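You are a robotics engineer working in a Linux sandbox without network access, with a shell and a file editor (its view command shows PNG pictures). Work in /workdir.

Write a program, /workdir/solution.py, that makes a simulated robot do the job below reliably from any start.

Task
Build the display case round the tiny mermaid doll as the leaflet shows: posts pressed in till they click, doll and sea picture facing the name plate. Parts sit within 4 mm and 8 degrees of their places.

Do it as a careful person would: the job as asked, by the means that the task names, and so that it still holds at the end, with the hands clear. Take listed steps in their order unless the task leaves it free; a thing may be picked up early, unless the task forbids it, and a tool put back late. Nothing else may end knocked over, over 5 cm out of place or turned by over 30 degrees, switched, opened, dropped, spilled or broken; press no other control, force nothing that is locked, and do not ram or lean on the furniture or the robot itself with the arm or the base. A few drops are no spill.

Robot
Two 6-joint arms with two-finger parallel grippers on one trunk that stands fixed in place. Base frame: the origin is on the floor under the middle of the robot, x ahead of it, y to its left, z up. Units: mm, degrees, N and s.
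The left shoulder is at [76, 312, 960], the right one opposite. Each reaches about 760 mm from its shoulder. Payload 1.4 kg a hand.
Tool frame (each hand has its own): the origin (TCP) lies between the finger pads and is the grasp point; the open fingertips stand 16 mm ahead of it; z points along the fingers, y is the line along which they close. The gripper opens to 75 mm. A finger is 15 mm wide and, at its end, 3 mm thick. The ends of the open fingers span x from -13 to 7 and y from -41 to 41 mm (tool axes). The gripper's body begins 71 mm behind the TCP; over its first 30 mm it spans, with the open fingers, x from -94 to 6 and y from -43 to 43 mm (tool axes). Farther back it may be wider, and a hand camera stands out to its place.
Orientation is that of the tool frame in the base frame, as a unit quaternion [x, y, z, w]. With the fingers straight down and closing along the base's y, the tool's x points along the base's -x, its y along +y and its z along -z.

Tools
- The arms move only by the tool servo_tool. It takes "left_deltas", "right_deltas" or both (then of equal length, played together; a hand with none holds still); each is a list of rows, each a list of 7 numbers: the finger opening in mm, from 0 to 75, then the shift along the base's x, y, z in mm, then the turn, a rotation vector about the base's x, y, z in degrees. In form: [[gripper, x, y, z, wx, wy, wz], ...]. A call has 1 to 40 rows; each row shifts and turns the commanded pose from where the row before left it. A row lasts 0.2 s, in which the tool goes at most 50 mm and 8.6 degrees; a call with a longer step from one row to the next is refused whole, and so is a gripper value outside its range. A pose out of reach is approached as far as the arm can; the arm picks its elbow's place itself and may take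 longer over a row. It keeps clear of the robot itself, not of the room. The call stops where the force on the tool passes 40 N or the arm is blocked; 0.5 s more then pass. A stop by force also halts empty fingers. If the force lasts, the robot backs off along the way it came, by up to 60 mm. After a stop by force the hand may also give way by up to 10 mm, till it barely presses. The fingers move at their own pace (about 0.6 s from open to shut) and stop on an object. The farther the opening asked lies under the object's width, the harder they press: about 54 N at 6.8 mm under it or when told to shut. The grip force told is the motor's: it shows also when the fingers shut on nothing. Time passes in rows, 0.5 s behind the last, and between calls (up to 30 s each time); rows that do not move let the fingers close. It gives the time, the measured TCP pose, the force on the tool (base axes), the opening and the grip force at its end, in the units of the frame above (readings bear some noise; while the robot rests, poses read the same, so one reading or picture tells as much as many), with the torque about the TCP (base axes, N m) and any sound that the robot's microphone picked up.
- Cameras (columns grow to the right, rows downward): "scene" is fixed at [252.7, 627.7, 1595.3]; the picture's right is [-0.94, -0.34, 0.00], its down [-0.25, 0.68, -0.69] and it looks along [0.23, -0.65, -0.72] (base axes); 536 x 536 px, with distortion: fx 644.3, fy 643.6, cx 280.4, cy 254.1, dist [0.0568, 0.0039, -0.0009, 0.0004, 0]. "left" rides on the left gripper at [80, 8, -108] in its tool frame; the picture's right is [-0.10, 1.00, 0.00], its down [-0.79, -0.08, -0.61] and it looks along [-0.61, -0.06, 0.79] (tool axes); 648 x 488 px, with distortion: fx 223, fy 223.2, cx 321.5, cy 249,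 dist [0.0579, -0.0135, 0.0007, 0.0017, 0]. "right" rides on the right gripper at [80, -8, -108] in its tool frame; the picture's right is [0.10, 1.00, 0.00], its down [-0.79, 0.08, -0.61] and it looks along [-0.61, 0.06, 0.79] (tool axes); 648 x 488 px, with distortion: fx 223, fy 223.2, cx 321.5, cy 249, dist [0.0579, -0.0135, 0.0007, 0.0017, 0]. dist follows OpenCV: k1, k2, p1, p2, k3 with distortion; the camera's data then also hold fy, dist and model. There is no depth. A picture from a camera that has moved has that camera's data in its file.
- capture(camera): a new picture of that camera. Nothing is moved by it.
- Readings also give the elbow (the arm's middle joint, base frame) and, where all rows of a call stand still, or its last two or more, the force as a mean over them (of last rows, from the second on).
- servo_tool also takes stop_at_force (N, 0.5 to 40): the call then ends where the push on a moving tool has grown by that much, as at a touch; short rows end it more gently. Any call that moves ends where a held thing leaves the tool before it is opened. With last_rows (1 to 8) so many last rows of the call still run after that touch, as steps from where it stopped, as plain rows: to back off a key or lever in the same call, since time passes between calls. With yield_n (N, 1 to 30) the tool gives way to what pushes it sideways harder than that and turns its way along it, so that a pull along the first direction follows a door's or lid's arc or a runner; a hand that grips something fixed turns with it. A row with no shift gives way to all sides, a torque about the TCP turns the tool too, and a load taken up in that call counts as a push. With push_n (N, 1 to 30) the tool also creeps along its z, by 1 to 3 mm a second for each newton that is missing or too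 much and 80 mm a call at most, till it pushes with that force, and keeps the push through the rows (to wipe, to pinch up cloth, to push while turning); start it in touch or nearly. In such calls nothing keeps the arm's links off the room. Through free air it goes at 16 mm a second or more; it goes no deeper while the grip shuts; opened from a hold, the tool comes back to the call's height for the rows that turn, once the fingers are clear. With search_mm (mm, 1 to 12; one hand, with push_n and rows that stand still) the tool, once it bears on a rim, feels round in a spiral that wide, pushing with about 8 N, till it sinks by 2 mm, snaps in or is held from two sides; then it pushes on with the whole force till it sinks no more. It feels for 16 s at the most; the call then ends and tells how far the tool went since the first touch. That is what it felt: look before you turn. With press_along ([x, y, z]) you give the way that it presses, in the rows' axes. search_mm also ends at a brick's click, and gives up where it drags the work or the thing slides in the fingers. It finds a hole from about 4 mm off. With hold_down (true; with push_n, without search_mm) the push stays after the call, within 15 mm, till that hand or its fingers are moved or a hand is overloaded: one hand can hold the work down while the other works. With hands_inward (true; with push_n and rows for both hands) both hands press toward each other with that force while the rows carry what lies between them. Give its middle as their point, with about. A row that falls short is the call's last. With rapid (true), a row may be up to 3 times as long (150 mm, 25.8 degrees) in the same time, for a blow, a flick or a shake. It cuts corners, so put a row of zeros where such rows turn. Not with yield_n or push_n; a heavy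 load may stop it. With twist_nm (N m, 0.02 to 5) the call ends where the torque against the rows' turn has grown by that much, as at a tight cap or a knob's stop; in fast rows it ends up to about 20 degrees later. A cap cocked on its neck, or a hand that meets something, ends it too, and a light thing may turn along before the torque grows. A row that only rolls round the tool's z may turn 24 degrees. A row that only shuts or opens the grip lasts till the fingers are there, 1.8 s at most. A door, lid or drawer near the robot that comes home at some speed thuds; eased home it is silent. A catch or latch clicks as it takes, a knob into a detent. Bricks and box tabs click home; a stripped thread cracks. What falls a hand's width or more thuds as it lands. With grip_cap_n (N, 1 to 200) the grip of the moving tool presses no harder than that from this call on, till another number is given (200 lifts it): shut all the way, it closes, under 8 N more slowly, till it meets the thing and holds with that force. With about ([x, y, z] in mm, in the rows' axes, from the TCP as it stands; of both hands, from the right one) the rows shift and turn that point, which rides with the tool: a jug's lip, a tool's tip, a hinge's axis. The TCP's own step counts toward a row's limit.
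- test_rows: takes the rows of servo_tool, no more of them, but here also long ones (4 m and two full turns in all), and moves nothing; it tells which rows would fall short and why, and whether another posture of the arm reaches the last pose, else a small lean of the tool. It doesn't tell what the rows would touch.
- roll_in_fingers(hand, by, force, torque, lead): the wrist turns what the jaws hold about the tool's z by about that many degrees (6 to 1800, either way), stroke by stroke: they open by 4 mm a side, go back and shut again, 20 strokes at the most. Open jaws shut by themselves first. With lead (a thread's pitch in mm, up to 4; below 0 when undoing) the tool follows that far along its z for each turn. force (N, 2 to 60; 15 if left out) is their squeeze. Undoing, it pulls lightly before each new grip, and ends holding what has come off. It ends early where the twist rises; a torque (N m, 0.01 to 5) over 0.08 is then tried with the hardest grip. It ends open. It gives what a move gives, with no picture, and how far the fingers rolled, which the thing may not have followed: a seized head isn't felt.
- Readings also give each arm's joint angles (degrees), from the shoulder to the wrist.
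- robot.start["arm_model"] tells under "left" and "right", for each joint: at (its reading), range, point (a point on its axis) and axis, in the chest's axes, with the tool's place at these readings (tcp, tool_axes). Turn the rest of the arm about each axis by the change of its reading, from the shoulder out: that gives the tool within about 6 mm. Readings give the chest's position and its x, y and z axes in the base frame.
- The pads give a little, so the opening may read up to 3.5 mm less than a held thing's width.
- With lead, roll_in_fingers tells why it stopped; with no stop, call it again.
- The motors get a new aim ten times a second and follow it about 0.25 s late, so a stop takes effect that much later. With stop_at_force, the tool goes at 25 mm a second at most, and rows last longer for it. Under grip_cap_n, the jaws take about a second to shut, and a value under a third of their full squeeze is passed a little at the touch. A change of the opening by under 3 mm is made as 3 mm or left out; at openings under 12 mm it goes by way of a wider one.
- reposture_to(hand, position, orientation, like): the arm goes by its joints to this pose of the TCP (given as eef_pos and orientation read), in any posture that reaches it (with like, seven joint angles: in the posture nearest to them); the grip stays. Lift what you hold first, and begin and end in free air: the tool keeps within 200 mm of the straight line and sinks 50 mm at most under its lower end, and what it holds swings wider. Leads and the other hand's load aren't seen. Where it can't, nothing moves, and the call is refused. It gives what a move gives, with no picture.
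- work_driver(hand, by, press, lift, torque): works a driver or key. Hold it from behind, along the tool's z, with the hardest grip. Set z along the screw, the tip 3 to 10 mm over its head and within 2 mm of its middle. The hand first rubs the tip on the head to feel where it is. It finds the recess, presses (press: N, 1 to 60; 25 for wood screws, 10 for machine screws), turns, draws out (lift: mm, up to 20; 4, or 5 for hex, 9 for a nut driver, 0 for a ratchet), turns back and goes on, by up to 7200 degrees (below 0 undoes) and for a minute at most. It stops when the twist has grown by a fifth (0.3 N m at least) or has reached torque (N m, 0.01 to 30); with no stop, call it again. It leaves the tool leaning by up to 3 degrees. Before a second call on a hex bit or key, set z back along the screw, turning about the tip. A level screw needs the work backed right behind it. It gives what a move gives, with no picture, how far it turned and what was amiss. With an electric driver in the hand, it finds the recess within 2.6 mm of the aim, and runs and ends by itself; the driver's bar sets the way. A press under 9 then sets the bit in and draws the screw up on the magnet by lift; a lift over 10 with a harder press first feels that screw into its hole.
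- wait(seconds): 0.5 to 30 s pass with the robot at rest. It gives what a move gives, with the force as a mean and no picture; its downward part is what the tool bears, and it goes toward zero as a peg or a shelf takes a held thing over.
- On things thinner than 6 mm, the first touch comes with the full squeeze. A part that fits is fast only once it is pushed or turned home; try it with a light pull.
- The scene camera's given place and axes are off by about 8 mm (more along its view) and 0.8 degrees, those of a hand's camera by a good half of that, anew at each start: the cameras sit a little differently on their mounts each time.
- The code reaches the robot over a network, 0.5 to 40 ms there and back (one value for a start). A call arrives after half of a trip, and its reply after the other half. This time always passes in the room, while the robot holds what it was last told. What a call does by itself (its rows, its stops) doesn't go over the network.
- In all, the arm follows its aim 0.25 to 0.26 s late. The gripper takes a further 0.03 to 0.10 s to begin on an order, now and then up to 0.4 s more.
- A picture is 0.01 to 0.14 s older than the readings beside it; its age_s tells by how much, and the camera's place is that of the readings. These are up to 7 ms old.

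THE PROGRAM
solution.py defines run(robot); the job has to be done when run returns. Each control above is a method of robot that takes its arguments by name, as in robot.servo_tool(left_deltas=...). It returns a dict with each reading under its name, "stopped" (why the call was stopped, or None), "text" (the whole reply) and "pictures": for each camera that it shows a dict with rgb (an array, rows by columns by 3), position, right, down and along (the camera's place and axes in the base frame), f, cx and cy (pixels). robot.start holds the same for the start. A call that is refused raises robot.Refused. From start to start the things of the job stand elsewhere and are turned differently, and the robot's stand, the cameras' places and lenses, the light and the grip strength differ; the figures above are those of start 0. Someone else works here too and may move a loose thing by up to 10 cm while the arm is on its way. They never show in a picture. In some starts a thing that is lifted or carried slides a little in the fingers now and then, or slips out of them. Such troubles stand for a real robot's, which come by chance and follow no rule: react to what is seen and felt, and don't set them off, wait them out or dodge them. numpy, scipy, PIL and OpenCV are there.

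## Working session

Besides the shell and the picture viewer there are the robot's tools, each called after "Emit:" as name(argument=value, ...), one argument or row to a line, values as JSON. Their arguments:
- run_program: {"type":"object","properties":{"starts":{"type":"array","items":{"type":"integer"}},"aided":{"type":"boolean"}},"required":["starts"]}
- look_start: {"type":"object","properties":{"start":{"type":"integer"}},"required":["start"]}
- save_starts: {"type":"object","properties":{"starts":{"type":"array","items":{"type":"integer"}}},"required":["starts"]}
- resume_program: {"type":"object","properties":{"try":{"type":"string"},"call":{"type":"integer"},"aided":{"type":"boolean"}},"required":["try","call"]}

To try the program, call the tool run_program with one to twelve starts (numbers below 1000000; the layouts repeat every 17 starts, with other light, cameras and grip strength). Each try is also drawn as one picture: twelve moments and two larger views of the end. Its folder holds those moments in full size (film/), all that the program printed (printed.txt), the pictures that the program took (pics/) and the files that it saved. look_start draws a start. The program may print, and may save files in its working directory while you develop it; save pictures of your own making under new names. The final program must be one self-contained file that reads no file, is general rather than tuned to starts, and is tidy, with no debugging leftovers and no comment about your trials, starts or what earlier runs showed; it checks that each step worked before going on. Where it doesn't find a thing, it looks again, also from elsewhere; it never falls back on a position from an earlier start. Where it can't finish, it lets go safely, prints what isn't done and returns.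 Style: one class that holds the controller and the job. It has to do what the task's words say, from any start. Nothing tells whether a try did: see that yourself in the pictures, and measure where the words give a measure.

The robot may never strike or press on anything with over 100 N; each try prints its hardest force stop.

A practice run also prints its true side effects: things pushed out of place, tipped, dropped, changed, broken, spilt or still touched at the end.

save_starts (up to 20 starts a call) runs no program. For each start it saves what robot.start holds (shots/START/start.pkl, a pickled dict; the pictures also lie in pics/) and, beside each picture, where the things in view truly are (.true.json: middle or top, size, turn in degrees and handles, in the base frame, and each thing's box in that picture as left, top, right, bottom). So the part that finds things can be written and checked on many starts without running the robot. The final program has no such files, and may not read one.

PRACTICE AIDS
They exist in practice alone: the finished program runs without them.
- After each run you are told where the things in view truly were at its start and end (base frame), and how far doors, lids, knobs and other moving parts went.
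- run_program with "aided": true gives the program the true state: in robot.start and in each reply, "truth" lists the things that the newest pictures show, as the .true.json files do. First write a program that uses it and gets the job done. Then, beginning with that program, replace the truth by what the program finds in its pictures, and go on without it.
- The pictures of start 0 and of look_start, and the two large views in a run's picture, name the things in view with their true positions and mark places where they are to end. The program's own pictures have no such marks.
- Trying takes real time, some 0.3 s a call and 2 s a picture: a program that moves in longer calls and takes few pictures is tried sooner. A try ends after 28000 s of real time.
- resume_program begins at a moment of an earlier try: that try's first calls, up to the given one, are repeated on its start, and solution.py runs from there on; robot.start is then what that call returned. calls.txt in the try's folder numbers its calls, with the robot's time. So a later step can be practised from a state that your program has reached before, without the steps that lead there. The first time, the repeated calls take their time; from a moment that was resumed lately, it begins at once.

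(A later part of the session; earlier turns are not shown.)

```bash
cd /workdir && wc -l src/*.py && ls
```

```text
  646 src/a_head.py
  274 src/b_track.py
   97 src/c_move.py
  160 src/d_plan.py
   91 src/dev_base.py
   34 src/dev_e1.py
    6 src/dev_e2.py
   13 src/dev_e3.py
  162 src/e_find.py
  257 src/f_job.py
 1740 total
__pycache__
ba.py
cal017.pkl
cams.pkl
clean.sh
dev.py
dfit.py
dl.py
ed.py
fing.py
geom.pkl
k0.py
kin.py
lg.sh
lib.py
mk.sh
mk2.sh
o1.txt
o2.txt
ov.py
p1.py
p2.py
p3.py
pics
rp.py
runs
shots
solution.py
src
src_v1
start0
t1.py
t10.py
t11.py
t12.py
t2.py
t3.py
t4.py
t5.py
t6.py
t7.py
t8.py
t9.py
v
vis.py
vw.py
```

```bash
cd /workdir && cat src/a_head.py
```

```text
"""Builds the display case round the mermaid doll, in the leaflet's order.

The hand cameras track the edges of the known parts. One Kalman filter holds where the parts are
(on the table, in their holders or in a hand) and how each arm and camera differs from its readings.
Lengths are in mm, angles in degrees and poses are 4 x 4 matrices.
"""
import re
from itertools import product
from types import SimpleNamespace as Record

import cv2
import numpy as np
from scipy.ndimage import gaussian_filter1d
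from scipy.spatial.distance import cdist
from scipy.spatial.transform import Rotation

UP = np.array([0.0, 0.0, 1.0])
TABLE = 730.0

# The arm's six moving joints: limits, half the width of their friction band, and the band's middle.
JOINT_LOW = np.array([-148.0, -88, 14, -88, 2, -118])
JOINT_HIGH = np.array([173.0, 118, 175, 88, 178, 118])
FRICTION = np.array([0.3, 1.3, 0.85, 0.85, 0.72, 0.55])
DROOP = np.array([0.0, 0.1, 0.1, 0.1, 0.0, 0.0])
STIFFNESS = np.array([1.4, 1.4, 1.4, 0.175, 0.175, 0.175])  # N m for a degree
LEVER = np.array([8.0, 6.0, 5.0, 4.0, 4.0, 2.5])  # about how far the hand goes for a degree
UPPER_ARM, FOREARM, WRIST, HAND = 264.0, np.array([-60.0, 0, 245]), 73.95, np.array([44.0, 0, 166.35])

# Boxes round the robot's own trunk: the beam, the shoulders on it and the mast.
TRUNK = np.array([[(-110, -400, 0), (160, 400, 860)], [(-110, -400, 860), (120, 400, 990)], [(-75, -35, 990), (0, 35, 1700)]])

# Layout of an arm's errors in the filter, with their usual sizes.
OFFSET, MOUNT, SAG, RISE, PLAY = slice(0, 6), slice(6, 12), slice(12, 15), 15, slice(16, 22)
PLAY_SPREAD = np.array([0.15, 0.06, 0.08, 0.08, 0.1, 0.06])
ARM_SPREAD = np.r_[[1.2] * 6, 4, 4, 5, [0.4] * 3, 0.04, 0.15, 0.3, 4, PLAY_SPREAD]
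USUAL_SAG = np.array([0.04, 0.3, 0.85])

# A finger's outline as its hand's camera sees it (tool axes; y is counted from the pad).
FINGER = np.array([[6.9, 21.2, -45.4], [6.6, 7.5, -12.0], [6.4, 2.7, 15.65],
                   [5.2, 0.4, 16.4], [-6.3, -0.3, 13.7], [-47.2, 2.1, -31.9]])

# The kit. A thing's origin is in the middle of its underside and its front looks along its -y.
PLINTH_TOP, HOLE_PITCH, RECESS_DEPTH = 22.0, 50.0, 6.0
POST_LENGTH, TENON = 126.0, 11.0
PANE_WIDTH, PANE_HEIGHT = 91.0, 113.0
CASE_TOP = PLINTH_TOP + POST_LENGTH - TENON

# The doll above its foot, as ellipsoids: colour, middle, radii and rotation vector.
DOLL = [
    ("skin", 0, 0.6, 84.2, 9.5, 9.9, 12.9, 0, 0, 0),
    ("hair", 0, 3.4, 86.6, 11.4, 10.6, 11.3, 0, 0, 0),
    ("hair", 0, 7.1, 72.6, 11.1, 5.6, 15.8, 0, 0, 0),
    ("pink", 0, 0.1, 58.7, 8.3, 8.5, 15.9, 0, 0, 0),
    ("skin", 11.8, -1, 62, 2.8, 2.8, 7.9, -13, -26, 3),
    ("skin", 9.4, -7, 53.8, 8.3, 2.8, 2.8, 1, -19, 41),
    ("teal", 0, -0.2, 45.5, 10.5, 10.3, 12.5, 0, 0, 0),
    ("teal", 0, -1.7, 38.5, 10.3, 10.2, 17.9, 2, 0, 0),
    ("purple", 6.9, -2, 18.4, 8.1, 4.9, 3.9, -83, 21, 19),
]

# Colours as log brightness, red over blue and green over both, each less the table's: usual values and spreads.
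COLOURS = {
    "walnut": ((-1.1, 0.2, -0.05), (0.45, 0.28, 0.07)),
    "bright": ((0.0, -0.1, 0.0), (0.5, 0.8, 0.3)),
    "beech": ((-0.25, -0.02, 0.05), (0.2, 0.2, 0.03)),
    "gold": ((-0.7, 0.55, 0.19), (0.55, 0.28, 0.09)),
    "velvet": ((-1.0, -0.95, -0.17), (0.35, 0.25, 0.09)),
    "blue": ((-0.6, -1.0, 0.04), (0.4, 0.42, 0.13)),
    "not blue": ((0.0, 0.0, 0.0), (2.0, 0.45, 0.3)),
    "sea": ((-0.55, -1.2, 0.1), (0.4, 0.35, 0.08)),
    "plain": ((-0.7, -0.66, -0.09), (0.45, 0.2, 0.06)),
    "teal": ((-0.65, -1.0, 0.21), (0.45, 0.42, 0.14)),
    "pink": ((-0.4, -0.02, -0.2), (0.45, 0.16, 0.07)),
    "hair": ((0.0, -0.39, -0.09), (0.5, 0.12, 0.05)),
    "skin": ((-0.2, -0.02, -0.045), (0.45, 0.14, 0.04)),
    "purple": ((-0.65, -0.4, -0.38), (0.45, 0.28, 0.17)),
}


# ---------------------------------------------------------------- geometry

def frame(turn=np.eye(3), place=(0, 0, 0)):
    pose = np.eye(4)
    pose[:3, :3], pose[:3, 3] = turn, place
    return pose


def shift(x=0.0, y=0.0, z=0.0):
    return frame(place=(x, y, z))


def spin(x=0.0, y=0.0, z=0.0):
    return frame(cv2.Rodrigues(np.radians([x, y, z]))[0])


def hinge(axis, angles):
    """Turns about one axis, for an array of angles."""
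    poses = np.zeros(np.shape(angles) + (4, 4))
    i, j = (axis + 1) % 3, (axis + 2) % 3
    poses[..., axis, axis] = poses[..., 3, 3] = 1
    poses[..., i, i] = poses[..., j, j] = np.cos(np.radians(angles))
    poses[..., j, i] = np.sin(np.radians(angles))
    poses[..., i, j] = -poses[..., j, i]
    return poses


def twist(step):
    """The pose that is shifted by step[:3] and turned by the rotation vector step[3:]."""
    return frame(cv2.Rodrigues(np.radians(step[3:6]))[0], step[:3])


def untwist(pose):
    return np.r_[pose[:3, 3], Rotation.from_matrix(pose[:3, :3]).as_rotvec(degrees=True)]


def inv(pose):
    return frame(pose[:3, :3].T, -pose[:3, :3].T @ pose[:3, 3])


def adjoint(pose):
    """Maps a small twist of a frame in its own axes to the same motion in the axes that its pose is given in."""
    turn = pose[:3, :3]
    return np.block([[turn, np.radians(np.cross(pose[:3, 3], turn.T).T)], [0 * turn, turn]])


def carry(pose, points):
    return np.asarray(points, float) @ pose[:3, :3].T + pose[:3, 3]


def carry_by_each(poses, points):
    return points @ poses[:, :3, :3].transpose(0, 2, 1) + poses[:, None, :3, 3]


def gap(start, end):
    """Shift and turn from one pose to another, in the axes that both are given in."""
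    return untwist(frame(end[:3, :3] @ start[:3, :3].T, end[:3, 3] - start[:3, 3]))


def stepped(pose, step):
    """The pose after a shift and a turn about its own origin, in the axes that it is given in."""
    return frame(twist(step)[:3, :3] @ pose[:3, :3], pose[:3, 3] + step[:3])


def heading(pose):
    return np.degrees(np.arctan2(pose[1, 0], pose[0, 0]))


def wrap(angle, period=360):
    return (angle + period / 2) % period - period / 2


def norm(vectors):
    return np.linalg.norm(vectors, axis=-1)


def grid(*axes):
    return np.stack(np.meshgrid(*axes, indexing="ij"), -1).reshape(-1, len(axes))


def span(reach, step):
    return np.arange(-int(reach / step), int(reach / step) + 1) * float(step)


def hand_pose(place, azimuth, lean):
    """Fingers leaning from straight down toward the azimuth, closing level, the camera trailing."""
    return shift(*place) @ spin(z=azimuth) @ spin(y=180 - lean)


# ---------------------------------------------------------------- kinematics (side: left -1, right 1)

def chain(side, joints):
    """The tool's pose and the places of shoulder, elbow and the two wrist joints (for one posture or many)."""
    angles = np.transpose(joints)
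    pose = shift(60, -300 * side, 960) @ hinge(2, side * angles[0]) @ shift(20)
    places = [pose[..., :3, 3]]
    for angle, link in zip(angles[1:4], ((0, 0, UPPER_ARM), FOREARM, (0, 0, WRIST))):
        pose = pose @ hinge(1, angle) @ shift(*link)
        places.append(pose[..., :3, 3])
    return pose @ hinge(0, side * (angles[4] - 90)) @ hinge(2, side * angles[5]) @ shift(*HAND), np.array(places)


def solve(side, pose):
    """Joint angles for a tool pose; beyond reach the elbow's angle goes on falling below its limit."""
    wrist = carry(pose, -HAND) - [60, -300 * side, 960]
    azimuth = np.degrees(np.arctan2(wrist[1], wrist[0]))
    local = spin(z=-azimuth) @ pose
    pitch = np.arctan2(local[0, 2], local[2, 2])
    pitch += 2 * np.pi * (pitch < -np.pi / 2)
    yaw = np.degrees(np.arcsin(np.clip(-local[1, 2], -1, 1)))
    roll = heading(spin(x=-yaw) @ spin(y=-np.degrees(pitch)) @ local)
    out, rise = np.hypot(*wrist[:2]) - 20 - WRIST * np.sin(pitch), wrist[2] - WRIST * np.cos(pitch)
    forearm = norm(FOREARM)
    cosine = (out ** 2 + rise ** 2 - UPPER_ARM ** 2 - forearm ** 2) / (2 * UPPER_ARM * forearm)
    bend = np.arccos(max(cosine, -1)) if cosine <= 1 else -np.sqrt(2 * (cosine - 1))
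    shoulder = np.arctan2(out, rise) - np.arctan2(forearm * np.sin(bend), UPPER_ARM + forearm * np.cos(bend))
    elbow = bend + np.arctan2(-FOREARM[0], FOREARM[2])
    return np.array([side * azimuth, *np.degrees([shoulder, elbow, pitch - shoulder - elbow]),
                     side * yaw + 90, side * roll])


def joint_room(joints):
    """Degrees to the nearest joint limit; the stretched elbow counts as nearer than it is."""
    return np.minimum((joints - JOINT_LOW) * [1, 1, 0.5, 1, 1, 1], JOINT_HIGH - joints).min(-1)


def between(start, end, pace):
    """Postures on a straight line in joint space, about so many mm apart, the start left out."""
    count = int(norm((end - start) * LEVER) / pace) + 1
    return np.linspace(start, end, count + 1)[1:]


def bending(side, joints):
    """How the links' weight loads the joints (N m), in one column for each kind of joint."""
    pose, (shoulder, elbow, pitch, wrist) = chain(side, joints)
    level = spin(z=side * joints[0])[:3, 1]
    masses = [(0.9, (shoulder + elbow) / 2), (1.0, (elbow + pitch) / 2), (0.4, (pitch + wrist) / 2),
              (1.0, wrist + pose[:3, :3] @ [10, 0, 60])]
    axes = [level, level, level, side * np.cross(level, wrist - pitch) / WRIST]
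    loads = np.zeros((6, 3))
    for j, (place, axis, kind) in enumerate(zip((shoulder, elbow, pitch, wrist), axes, (0, 0, 1, 2))):
        moment = sum(mass * (middle - place) for mass, middle in masses[j:])
        loads[j + 1, kind] = -9.81e-3 * np.cross(moment, UP) @ axis
    return loads


def jacobian(side, joints, spot=np.eye(4)):
    """Shift and turn of a frame on the tool for a degree of each joint."""
    pose = chain(side, joints)[0] @ spot
    return np.array([gap(pose, moved @ spot) for moved in chain(side, joints + 0.01 * np.eye(6))[0]]).T / 0.01


# ---------------------------------------------------------------- shapes

def edge(start, end, face_a, face_b, spacing=4.0, dark=(0, 0, 0)):
    """Points on an edge. Each row: place, direction, the normals of its two faces, the way to its darker side."""
    start, end = np.asarray(start, float), np.asarray(end, float)
    length = norm(end - start)
    along = (end - start) / length
    inset = min(1.5, length / 4)
    places = start + np.linspace(inset, length - inset, max(2, int(length / spacing)))[:, None] * along
    return np.c_[places, np.tile(np.r_[along, face_a, face_b, dark], (len(places), 1))]


def sides(half_x, half_y):
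    """For each side of a rectangle: its normal, its direction and its two ends."""
    half = np.array([half_x, half_y, 0])
    for out, along in (((1, 0, 0), (0, 1, 0)), ((0, 1, 0), (-1, 0, 0)), ((-1, 0, 0), (0, -1, 0)), ((0, -1, 0), (1, 0, 0))):
        out, along = np.array(out, float), np.array(along, float)
        yield out, along, (out - along) * half, (out + along) * half


def box_edges(half_x, half_y, low, high, top=True, bottom=True, spacing=4.0):
    edges = []
    for out, along, a, b in sides(half_x, half_y):
        edges.append(edge(b + low * UP, b + high * UP, out, along, spacing))
        if top:
            edges.append(edge(a + high * UP, b + high * UP, out, UP, spacing))
        if bottom:
            edges.append(edge(a + low * UP, b + low * UP, out, out, spacing))
    return edges


def ring(radius, height, upright=False):
    """A round edge that shows from above or, if it is the foot of an upright wall, from outside."""
    angle = np.arange(28) * 2 * np.pi / 28
    out = np.c_[np.cos(angle), np.sin(angle), 0 * angle]
    face = out if upright else 0 * out + UP
    return np.c_[radius * out + height * UP, np.cross(UP, out), face, face, 0 * out]


def box_balls(low, high):
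    """Balls (place and radius) that about fill a box."""
    radius = (high - low).min() / 2
    counts = np.ceil((high - low - 2 * radius) / max(1.5 * radius, 9)).astype(int) + 1
    places = grid(*[np.linspace(a + radius, b - radius, count) for a, b, count in zip(low, high, counts)])
    return np.c_[places, np.full(len(places), radius)]


def shape(edges, *boxes, clear=False, lumps=None):
    """Edges to track, and boxes (half x, half y, low, high) that take up room and, unless clear, hide things."""
    boxes = [(np.array([-x, -y, low], float), np.array([x, y, high], float)) for x, y, low, high in boxes]
    return Record(edges=np.vstack(edges), clear=clear, lumps=lumps, boxes=boxes,
                  balls=np.vstack([box_balls(*box) for box in boxes] or [[]]))


def hand_balls(opening):
    """Balls in the tool frame that about fill fingers, body, wrist and camera."""
    balls = [(x, y, -92, 22) for x in (-72, -44, -16) for y in (-24, 0, 24)]
    balls += [(x, y, -77, 6) for x in (-88, 0) for y in range(-36, 37, 12)]
    balls += [(-44, 0, z, 42) for z in (-120, -166)] + [(x, 0, -124, 11) for x in (15, 30, 45, 60)] + [(82, 0, -119, 24)]
    for z in (14.5, 9, 2, -6, -15, -26, -39, -55):
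        radius = np.interp(z, (-70, -45, -12, 16), (14, 10.6, 3.8, 1.5))
        back = np.interp(z, (-70, -32, 16), (-88, -48, -8))
        for x in np.linspace(7 - radius, back + radius, int((7 - back) / max(2 * radius, 5)) + 1):
            balls += [(x, way * (opening / 2 + radius), z, radius) for way in (-1, 1)]
    return np.array(balls)


def box_distance(points, low, high):
    outside = np.maximum(low - points, points - high)
    return norm(np.maximum(outside, 0)) + np.minimum(outside.max(-1), 0)


def plinth_shape():
    edges = box_edges(67.9, 67.9, 0, PLINTH_TOP) + [ring(17.75, PLINTH_TOP)]
    for _, _, _, corner in sides(HOLE_PITCH, HOLE_PITCH):
        middle = corner + PLINTH_TOP * UP
        edges += [edge(middle + a, middle + b, UP, UP, 2.5, -out) for out, _, a, b in sides(5.3, 5.3)]
    return shape(edges, (68, 68, 0, PLINTH_TOP))


def post_shape():
    edges = box_edges(9, 9, TENON, POST_LENGTH - 4, top=False, bottom=False, spacing=5)
    for out, along, a, b in sides(9, 9):
        for way in (along, -along):
            lip = 9 * out + 1.95 * way
            edges.append(edge(lip + TENON * UP, lip + (POST_LENGTH - 6) * UP, out, out, 6, -way))
            edges.append(edge(lip + TENON * UP, 9 * (out + way) + TENON * UP, out, out, 2))
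    for out, along, a, b in sides(4.8, 4.8):
        edges += [edge(b + UP, b + TENON * UP, out, along, 2.5), edge(a + 0.2 * UP, b + 0.2 * UP, out, out, 2)]
    return shape(edges, (4.8, 4.8, 0.2, TENON), (9, 9, TENON, POST_LENGTH))


def pane_shape(clear):
    return shape(box_edges(PANE_WIDTH / 2 - 0.1, 1.5, 0, PANE_HEIGHT - 0.1), (PANE_WIDTH / 2, 1.5, 0, PANE_HEIGHT), clear=clear)


def doll_shape():
    """A round foot and ellipsoids (lumps), of which those off the middle come in pairs."""
    rows = [(colour, np.multiply(row, (1, 1, 1, 1, 1, 1, 1, 1, 1) if way > 0 else (-1, 1, 1, 1, 1, 1, 1, -1, -1)))
            for colour, *row in DOLL for way in ((1, -1) if row[0] else (1,))]
    lumps = Record(colours=np.array([colour for colour, _ in rows]), middles=np.array([row[:3] for _, row in rows]),
                   axes=np.array([spin(*row[6:])[:3, :3] * row[3:6] for _, row in rows]))
    return shape([ring(17, 12.5), ring(17, 1.9, upright=True)], (15.5, 15.5, 0, 14), (15, 12, 14, 72), (11, 12, 72, 97), lumps=lumps)
< truncated lines 335-365 >
...)]
    return shape(edges)


SHAPES = {
    "plinth": plinth_shape(),
    "block": shape(box_edges(35.8, 44.9, 0, 17.5), (36, 45, 0, 18)),
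    "rack": shape(box_edges(53.1, 84.1, 0, 19.8), (53, 84, 0, 20)),
    "lid": shape(box_edges(65.85, 65.85, 0.5, 13.9), (66, 66, 0, 14), (11, 11, 14, 39)),
    "doll": doll_shape(),
    "post": post_shape(),
    "pane": pane_shape(True),
    "backdrop": pane_shape(False),
}


# The things that stand on the table, and the parts in the holders: name, kind, holder, pose and how loosely held.
KIT = ("plinth", "doll", "lid", "rack", "block")
POST_PLAY, PANE_PLAY = (0.2, 0.2, 0.2, 0.5, 0.5, 1), (0.5, 0.2, 0.1, 0.7, 0.1, 0.2)
HELD = [(f"post {k}", "post", "block", shift(x, y, 6.5), POST_PLAY) for k, (x, y) in enumerate(grid((-22, 22), (-28, 28)))]
HELD += [(f"pane {k}", "pane", "rack", shift(0, y, 4.8), PANE_PLAY) for k, y in enumerate((-67.5, -22.5, 22.5))]
HELD += [("backdrop", "backdrop", "rack", shift(0, 67.5, 4.8), PANE_PLAY)]


def probes(colour, points, normals=(0, 0, 0)):
    """Points that show a colour, if they have a normal only toward that side."""
    points = np.asarray(points, float).reshape(-1, 3)
    return Record(colour=colour, points=points, normals=np.broadcast_to(normals, points.shape).astype(float))


def border(half_x, half_y, height):
    return np.vstack([np.linspace(a, b, 4, endpoint=False) for _, _, a, b in sides(half_x, half_y)]) + height * UP


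def doll_probes():
    lumps, ways = SHAPES["doll"].lumps, Rotation.random(40, random_state=1).apply(UP)
    groups = [probes("teal", (0, -1, 38))]
    for colour in ("teal", "pink", "hair", "skin", "purple"):
        own = lumps.colours == colour
        points = (lumps.middles[own, None] + 0.9 * ways @ lumps.axes[own].transpose(0, 2, 1)).reshape(-1, 3)
        normals = (ways @ np.linalg.inv(lumps.axes[own])).reshape(-1, 3)
        depths = norm(np.einsum("kij,nkj->nki", np.linalg.inv(lumps.axes), points[:, None] - lumps.middles))
        bare = (depths.min(1) > 0.89) & (depths[:, ~own].min(1) > 1) & ((colour != "skin") | (points[:, 2] < 86))
        groups.append(probes(colour, points[bare], (normals / norm(normals)[:, None])[bare]))
    return groups


# What tells each kind by its colours; the first point is the one that a search starts from.
PROBES = {
    "plinth": [probes("velvet", grid((0, -9, 9), (0, -9, 9), (17,))), probes("walnut", np.r_[border(61, 61, 22), border(30, 30, 22)]),
               probes("bright", border(81, 81, 10))],
    "lid": [probes("gold", grid((0, -4, 4), (0,), (32,))), probes("walnut", np.r_[border(59, 59, 14), border(35, 35, 14)]),
            probes("bright", border(77, 77, 7))],
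    "block": [probes("bright", border(38, 47, 9))],
    "rack": [probes("beech", np.r_[[(0, 0, 20)], border(47, 78, 20)])],
    "post": [probes("walnut", np.r_[[(0, 0, 68)], grid((-7, 7), (-7, 7), (18, 68, 121))])],
    "pane": [],
    "backdrop": [probes("blue", grid((0, -20, 20, -39, 39), (0,), (95, 80, 107))),
                 probes("not blue", np.r_[grid((-54, 54), (0,), (65, 85, 105)), grid((-30, 0, 30), (0,), (125,))])],
    "doll": doll_probes(),
}

# What tells the front of a thing that otherwise looks the same after these turns.
FRONTS = {
    "plinth": ((0, 90, 180, 270), [probes("gold", grid(span(24, 6), (-68.5,), (9, 13)), (0, -1, 0))]),
    "backdrop": ((0, 180), [probes(colour, grid(span(30, 15), (1.5 * way,), (85, 100)), (0, way, 0))
                            for colour, way in (("sea", -1), ("plain", 1))]),
}


# Where the hands look from, one after the other, till all is found: side, place, azimuth and lean.
OUTLOOKS = [(1, (330, -170, 1040), 10, 18), (-1, (330, 380, 1040), -25, 18), (1, (330, 40, 1040), 15, 18),
            (-1, (330, 190, 1040), -10, 18), (1, (330, -330, 1060), 25, 22), (-1, (300, 520, 1060), -20, 22),
            (1, (430, -120, 1060), 0, 30), (-1, (430, 280, 1060), 0, 30), (1, (260, -100, 1000), 10, 35),
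            (-1, (240, 300, 1000), 10, 35), (1, (460, -300, 1020), 75, 30), (-1, (440, 500, 1020), -75, 30)]


def handling(top, depths, azimuths, best_lean, offsets=(0,), **facts):
    """Grips on a part (pose, depth under its top, how much it is liked) and further facts about handling it."""
    return Record(grips=[(hand_pose((x, 0, top - depth), azimuth, lean), depth,
                          -abs(lean - best_lean) / 8 - abs(x) / 6 - abs(depth - depths[0]) / 12)
                         for depth, azimuth, lean, x in grid(depths, azimuths, np.arange(-50, 66, 5), offsets)], **facts)


# opening: of the fingers beside it; widths: read while it is held; entry: the height over its place at which
# it first touches; turns: those that leave it looking the same.
HANDLING = {
    "post": handling(POST_LENGTH, (18,), (0, 90, 180, 270), 25, opening=34, widths=(14, 21), entry=TENON,
                     turns=(0, 90, 180, 270)),
    "pane": handling(PANE_HEIGHT, (15, 8, 30, 45), (0, 180), 30, (-12, 0, 12), opening=20, widths=(0.7, 5),
                     entry=CASE_TOP - PLINTH_TOP, turns=(0, 180)),
    "doll": handling(97, (12,), np.arange(0, 360, 15), 20, opening=44, widths=(9, 32), entry=RECESS_DEPTH, turns=(0,)),
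    "lid": handling(39, (8,), np.arange(0, 360, 15), 25, opening=44, widths=(6, 28), entry=6, turns=(0, 90, 180, 270)),
}
HANDLING["backdrop"] = Record(**{**vars(HANDLING["pane"]), "turns": (0,)})

# The leaflet's steps: the kind of part, and its place on the plinth.
STEPS = [
    ("left back post", "post", shift(-HOLE_PITCH, HOLE_PITCH, PLINTH_TOP - TENON)),
    ("right back post", "post", shift(HOLE_PITCH, HOLE_PITCH, PLINTH_TOP - TENON)),
    ("sea backdrop", "backdrop", shift(0, HOLE_PITCH, PLINTH_TOP)),
    ("doll", "doll", shift(0, 0, PLINTH_TOP - RECESS_DEPTH)),
    ("left front post", "post", shift(-HOLE_PITCH, -HOLE_PITCH, PLINTH_TOP - TENON)),
    ("right front post", "post", shift(HOLE_PITCH, -HOLE_PITCH, PLINTH_TOP - TENON)),
    ("left pane", "pane", shift(-HOLE_PITCH, 0, PLINTH_TOP) @ spin(z=90)),
    ("right pane", "pane", shift(HOLE_PITCH, 0, PLINTH_TOP) @ spin(z=90)),
    ("front pane", "pane", shift(0, -HOLE_PITCH, PLINTH_TOP)),
    ("lid", "lid", shift(0, 0, CASE_TOP)),
]


# ---------------------------------------------------------------- pictures

def picture(data):
    """A camera's picture with its lens, its reported pose and a copy in which dark and light edges weigh alike."""
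    u, _, v = np.linalg.svd(np.array([data["right"], data["down"], data["along"]]).T)
    rgb = np.asarray(data["rgb"])
    return Record(rgb=rgb, told=frame(u @ v, data["position"]), size=np.array(rgb.shape[1::-1]),
                  focal=np.array([data["f"], data.get("fy", data["f"])]), middle=np.array([data["cx"], data["cy"]]),
                  dist=np.array(data.get("dist", np.zeros(5)), float), masked=np.zeros(rgb.shape[:2], np.uint8), maps={},
                  claimed=np.zeros(rgb.shape[:2], np.uint8),
                  soft=cv2.GaussianBlur(16 * np.sqrt(rgb.astype(np.float32) + 4), (0, 0), 0.5))


def project(pic, points):
    """Pixels of points that are given in the camera's axes."""
    depth = np.maximum(points[..., 2], 1e-3)
    x, y = np.clip(points[..., 0] / depth, -1.9, 1.9), np.clip(points[..., 1] / depth, -1.5, 1.5)
    k1, k2, p1, p2, k3 = pic.dist
    r = x * x + y * y
    gain = 1 + r * (k1 + r * (k2 + r * k3))
    return np.stack([x * gain + 2 * p1 * x * y + p2 * (r + 2 * x * x),
                     y * gain + p1 * (r + 2 * y * y) + 2 * p2 * x * y], -1) * pic.focal + pic.middle


def in_view(pic, points):
    """Which points (camera axes) fall in the picture and not on the robot's own hand."""
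    pixels = project(pic, points)
    inside = (points[..., 2] > 20) & (pixels > 3).all(-1) & (pixels < pic.size - 4).all(-1)
    cell = np.clip(pixels.round().astype(int), 0, pic.size - 1)
    return inside & (pic.masked[cell[..., 1], cell[..., 0]] == 0)


def blot(mask, pic, points):
    """Marks in a mask what the hull of points (camera axes) covers."""
    if (points[:, 2] > 5).any():
        cv2.fillConvexPoly(mask, cv2.convexHull(project(pic, points).round().astype(np.int32)), 1)


def sample(image, pixels):
    """The image's values between its pixels."""
    flat = pixels.reshape(-1, 2).astype(np.float32)
    grid = np.resize(flat, (len(flat) // 1000 + 1, 1000, 2))
    values = cv2.remap(image, grid[..., 0], grid[..., 1], cv2.INTER_CUBIC, borderMode=cv2.BORDER_REPLICATE)
    return values.reshape(-1, *image.shape[2:])[:len(flat)].reshape(pixels.shape[:-1] + image.shape[2:])


def behind(eye, points, boxes, pad):
    """Which points lie behind one of the boxes as seen from the eye (all in the boxes' axes)."""
    rays = points - eye
    rays[np.abs(rays) < 1e-9] = 1e-9
    hidden = np.zeros(len(points), bool)
    for low, high in boxes:
        a, b = (low - pad - eye) / rays, (high + pad - eye) / rays
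        enter, leave = np.minimum(a, b).max(1), np.maximum(a, b).min(1)
        hidden |= (enter < leave) & (enter < 1) & (leave > 0)
    return hidden


def edge_peaks(pic, pose, edges, reach):
    """Looks across edge points, so many pixels either way and in half pixels.

    Gives how they move across with a twist of the thing, and the places and strengths of the picture's edges.
    """
    pixels = project(pic, carry(pose, edges[:, :3]))
    along = project(pic, carry(pose, edges[:, :3] + edges[:, 3:6])) - pixels
    along /= norm(along)[:, None] + 1e-9
    across = along[:, ::-1] * [1, -1]
    dark = ((project(pic, carry(pose, edges[:, :3] + edges[:, 12:15])) - pixels) * across).sum(1).round(3)
    slope = ((project(pic, carry_by_each(pose @ NUDGES, edges[:, :3])) - pixels) * across).sum(2).T / 0.01
    steps = span(reach + 1, 0.5)
    line = pixels[:, None] + steps[:, None] * across[:, None]
    profile = sum(sample(pic.soft, line + k * along[:, None]) for k in (-1, 0, 1)) / 3
    rise = profile[:, 2:] - profile[:, :-2]
    strength = norm(rise)
    a, b, c = strength[:, :-2], strength[:, 1:-1], strength[:, 2:]
    peak = (b >= a) & (b > c) & (rise.sum(2)[:, 1:-1] * dark[:, None] <= 0)
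    return slope, steps[2:-2] + peak * 0.25 * (a - c) / np.minimum(a - 2 * b + c, -1e-6), peak * b


def trust(strengths):
    return np.clip((strengths - 3) / 8, 0, 1)


def best_alignment(ways, places, strengths, random):
    """The mix of ways (columns, of unit spread) that brings most points onto edges, sought from many starts."""
    rows, middle = np.arange(len(ways)), places.shape[1] // 2

    def read(table, mixes):
        return table[rows, np.clip((2 * mixes @ ways.T + middle + 0.5).astype(int), 0, 2 * middle)]

    def ranked(mixes, density):
        merit = read(np.minimum(density, 1), mixes).sum(1) - 2 * (mixes ** 2).sum(1)
        return mixes[np.argsort(-merit)]

    mixes = random.normal(size=(1200, ways.shape[1])) * random.uniform(0.4, 1.6, (1200, 1))
    for blur, count in ((2, 40), (1.2, 24), (0.7, 12)):
        density, moment = (5 * blur * gaussian_filter1d(trust(strengths) * each, 2 * blur, mode="constant") for each in (1, places))
        mixes = np.r_[ranked(mixes, density - 0.4 * gaussian_filter1d(density, 10))[:count], 0 * mixes[:1]]
        for _ in range(3):
            weighted = ways.T * read(density / (density + 0.3), mixes)[:, None] / (2 * blur) ** 2
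            pull = weighted @ read(moment / (density + 1e-6), mixes)[..., None]
            mixes = np.linalg.solve(weighted @ ways + np.eye(ways.shape[1]), pull)[..., 0]
    return ranked(mixes, density)[0]


def edge_score(pic, poses, edges):
    """For each of several poses (thing in camera axes), the mean contrast (0 to 1) across the edges that face the camera."""
    points = carry_by_each(poses, edges[:, :3])
    pixels = project(pic, points)
    along = project(pic, carry_by_each(poses, edges[:, :3] + edges[:, 3:6])) - pixels
    across = along[..., ::-1] * [1, -1] / (norm(along)[..., None] + 1e-9)
    contrast = norm(sample(pic.soft, pixels + 1.2 * across) - sample(pic.soft, pixels - 1.2 * across))
    facing = np.maximum(turned_to(poses, points, edges[:, 6:9]), turned_to(poses, points, edges[:, 9:12])) >= 0
    return (np.minimum(contrast / 25, 1) * in_view(pic, points) * facing).sum(1) / (facing.sum(1) + 1)


def turned_to(poses, points, normals):
    """The cosine between normals (in the thing's axes) and the way from their points (in its axes) to the camera."""
    return -(normals @ poses[:, :3, :3].transpose(0, 2, 1) * points).sum(-1) / norm(points)


def likeness(pic, colour, points):
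    """How much the picture looks like a colour (0 to 1) at points in the camera's axes."""
    if not pic.maps:
        logs = np.log(pic.rgb.astype(np.float32) + 6)
        tones = logs @ np.array([[1 / 3, 1, -0.5], [1 / 3, 0, 1], [1 / 3, -1, -0.5]], np.float32)
        bare = tones[pic.masked == 0]
        table = np.r_[bare[(bare[:, 1] > 0.33) & (bare[:, 0] > np.median(bare[:, 0]))], [(4.87, 0.46, 0.01)] * 3000]
        pic.maps["tones"] = cv2.GaussianBlur(tones, (0, 0), 0.6) - np.median(table, 0)
    if colour not in pic.maps:
        usual, spread = COLOURS[colour]
        pic.maps[colour] = 1 / (1 + (((pic.maps["tones"] - usual) / spread) ** 2).sum(2) ** 2 / 4)
    cell = np.clip(project(pic, points).round().astype(int), 0, pic.size - 1)
    spoken_for = pic.claimed[cell[..., 1], cell[..., 0]] * (colour == "walnut")
    return pic.maps[colour][cell[..., 1], cell[..., 0]] * (1 - 0.65 * spoken_for)


def colour_score(pic, poses, groups):
    """For each of several poses (thing in camera axes), how well all groups of probes show their colours (0 to 1)."""
    score = np.ones(len(poses))
    for group in groups:
        points = carry_by_each(poses, group.points)
        weight = np.where(group.normals.any(1), np.clip(turned_to(poses, points, group.normals) - 0.2, 0, 1), 1)
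        values = np.where(in_view(pic, points), likeness(pic, group.colour, points), 0.25)
        score *= ((weight * values).sum(1) + 0.15) / (weight.sum(1) + 0.3)
    return score ** (1 / len(groups))


def twists(steps):
    poses = np.tile(np.eye(4), (len(steps), 1, 1))
    poses[:, :3, :3], poses[:, :3, 3] = Rotation.from_rotvec(steps[:, 3:], degrees=True).as_matrix(), steps[:, :3]
    return poses


NUDGES = twists(0.01 * np.eye(6))


def hunt(score, poses, about, spread, random, rounds=(1, 0.7, 0.4, 0.2)):
    """Poses, the best scoring first. Round by round, the best are varied along and about a frame in the thing."""
    for shrink in rounds:
        best = poses[np.argsort(-score(poses))[:40]]
        steps = random.normal(size=(len(best) * 20, 6)) * spread * shrink
        poses = np.r_[best, np.repeat(best, 20, 0) @ about @ twists(steps) @ inv(about)]
    return poses[np.argsort(-score(poses))]


def edges_in(pose, edges):
    """A thing's edges in the axes that its pose is given in."""
    return np.c_[carry(pose, edges[:, :3]), (edges[:, 3:].reshape(-1, 3) @ pose[:3, :3].T).reshape(-1, 12)]
```

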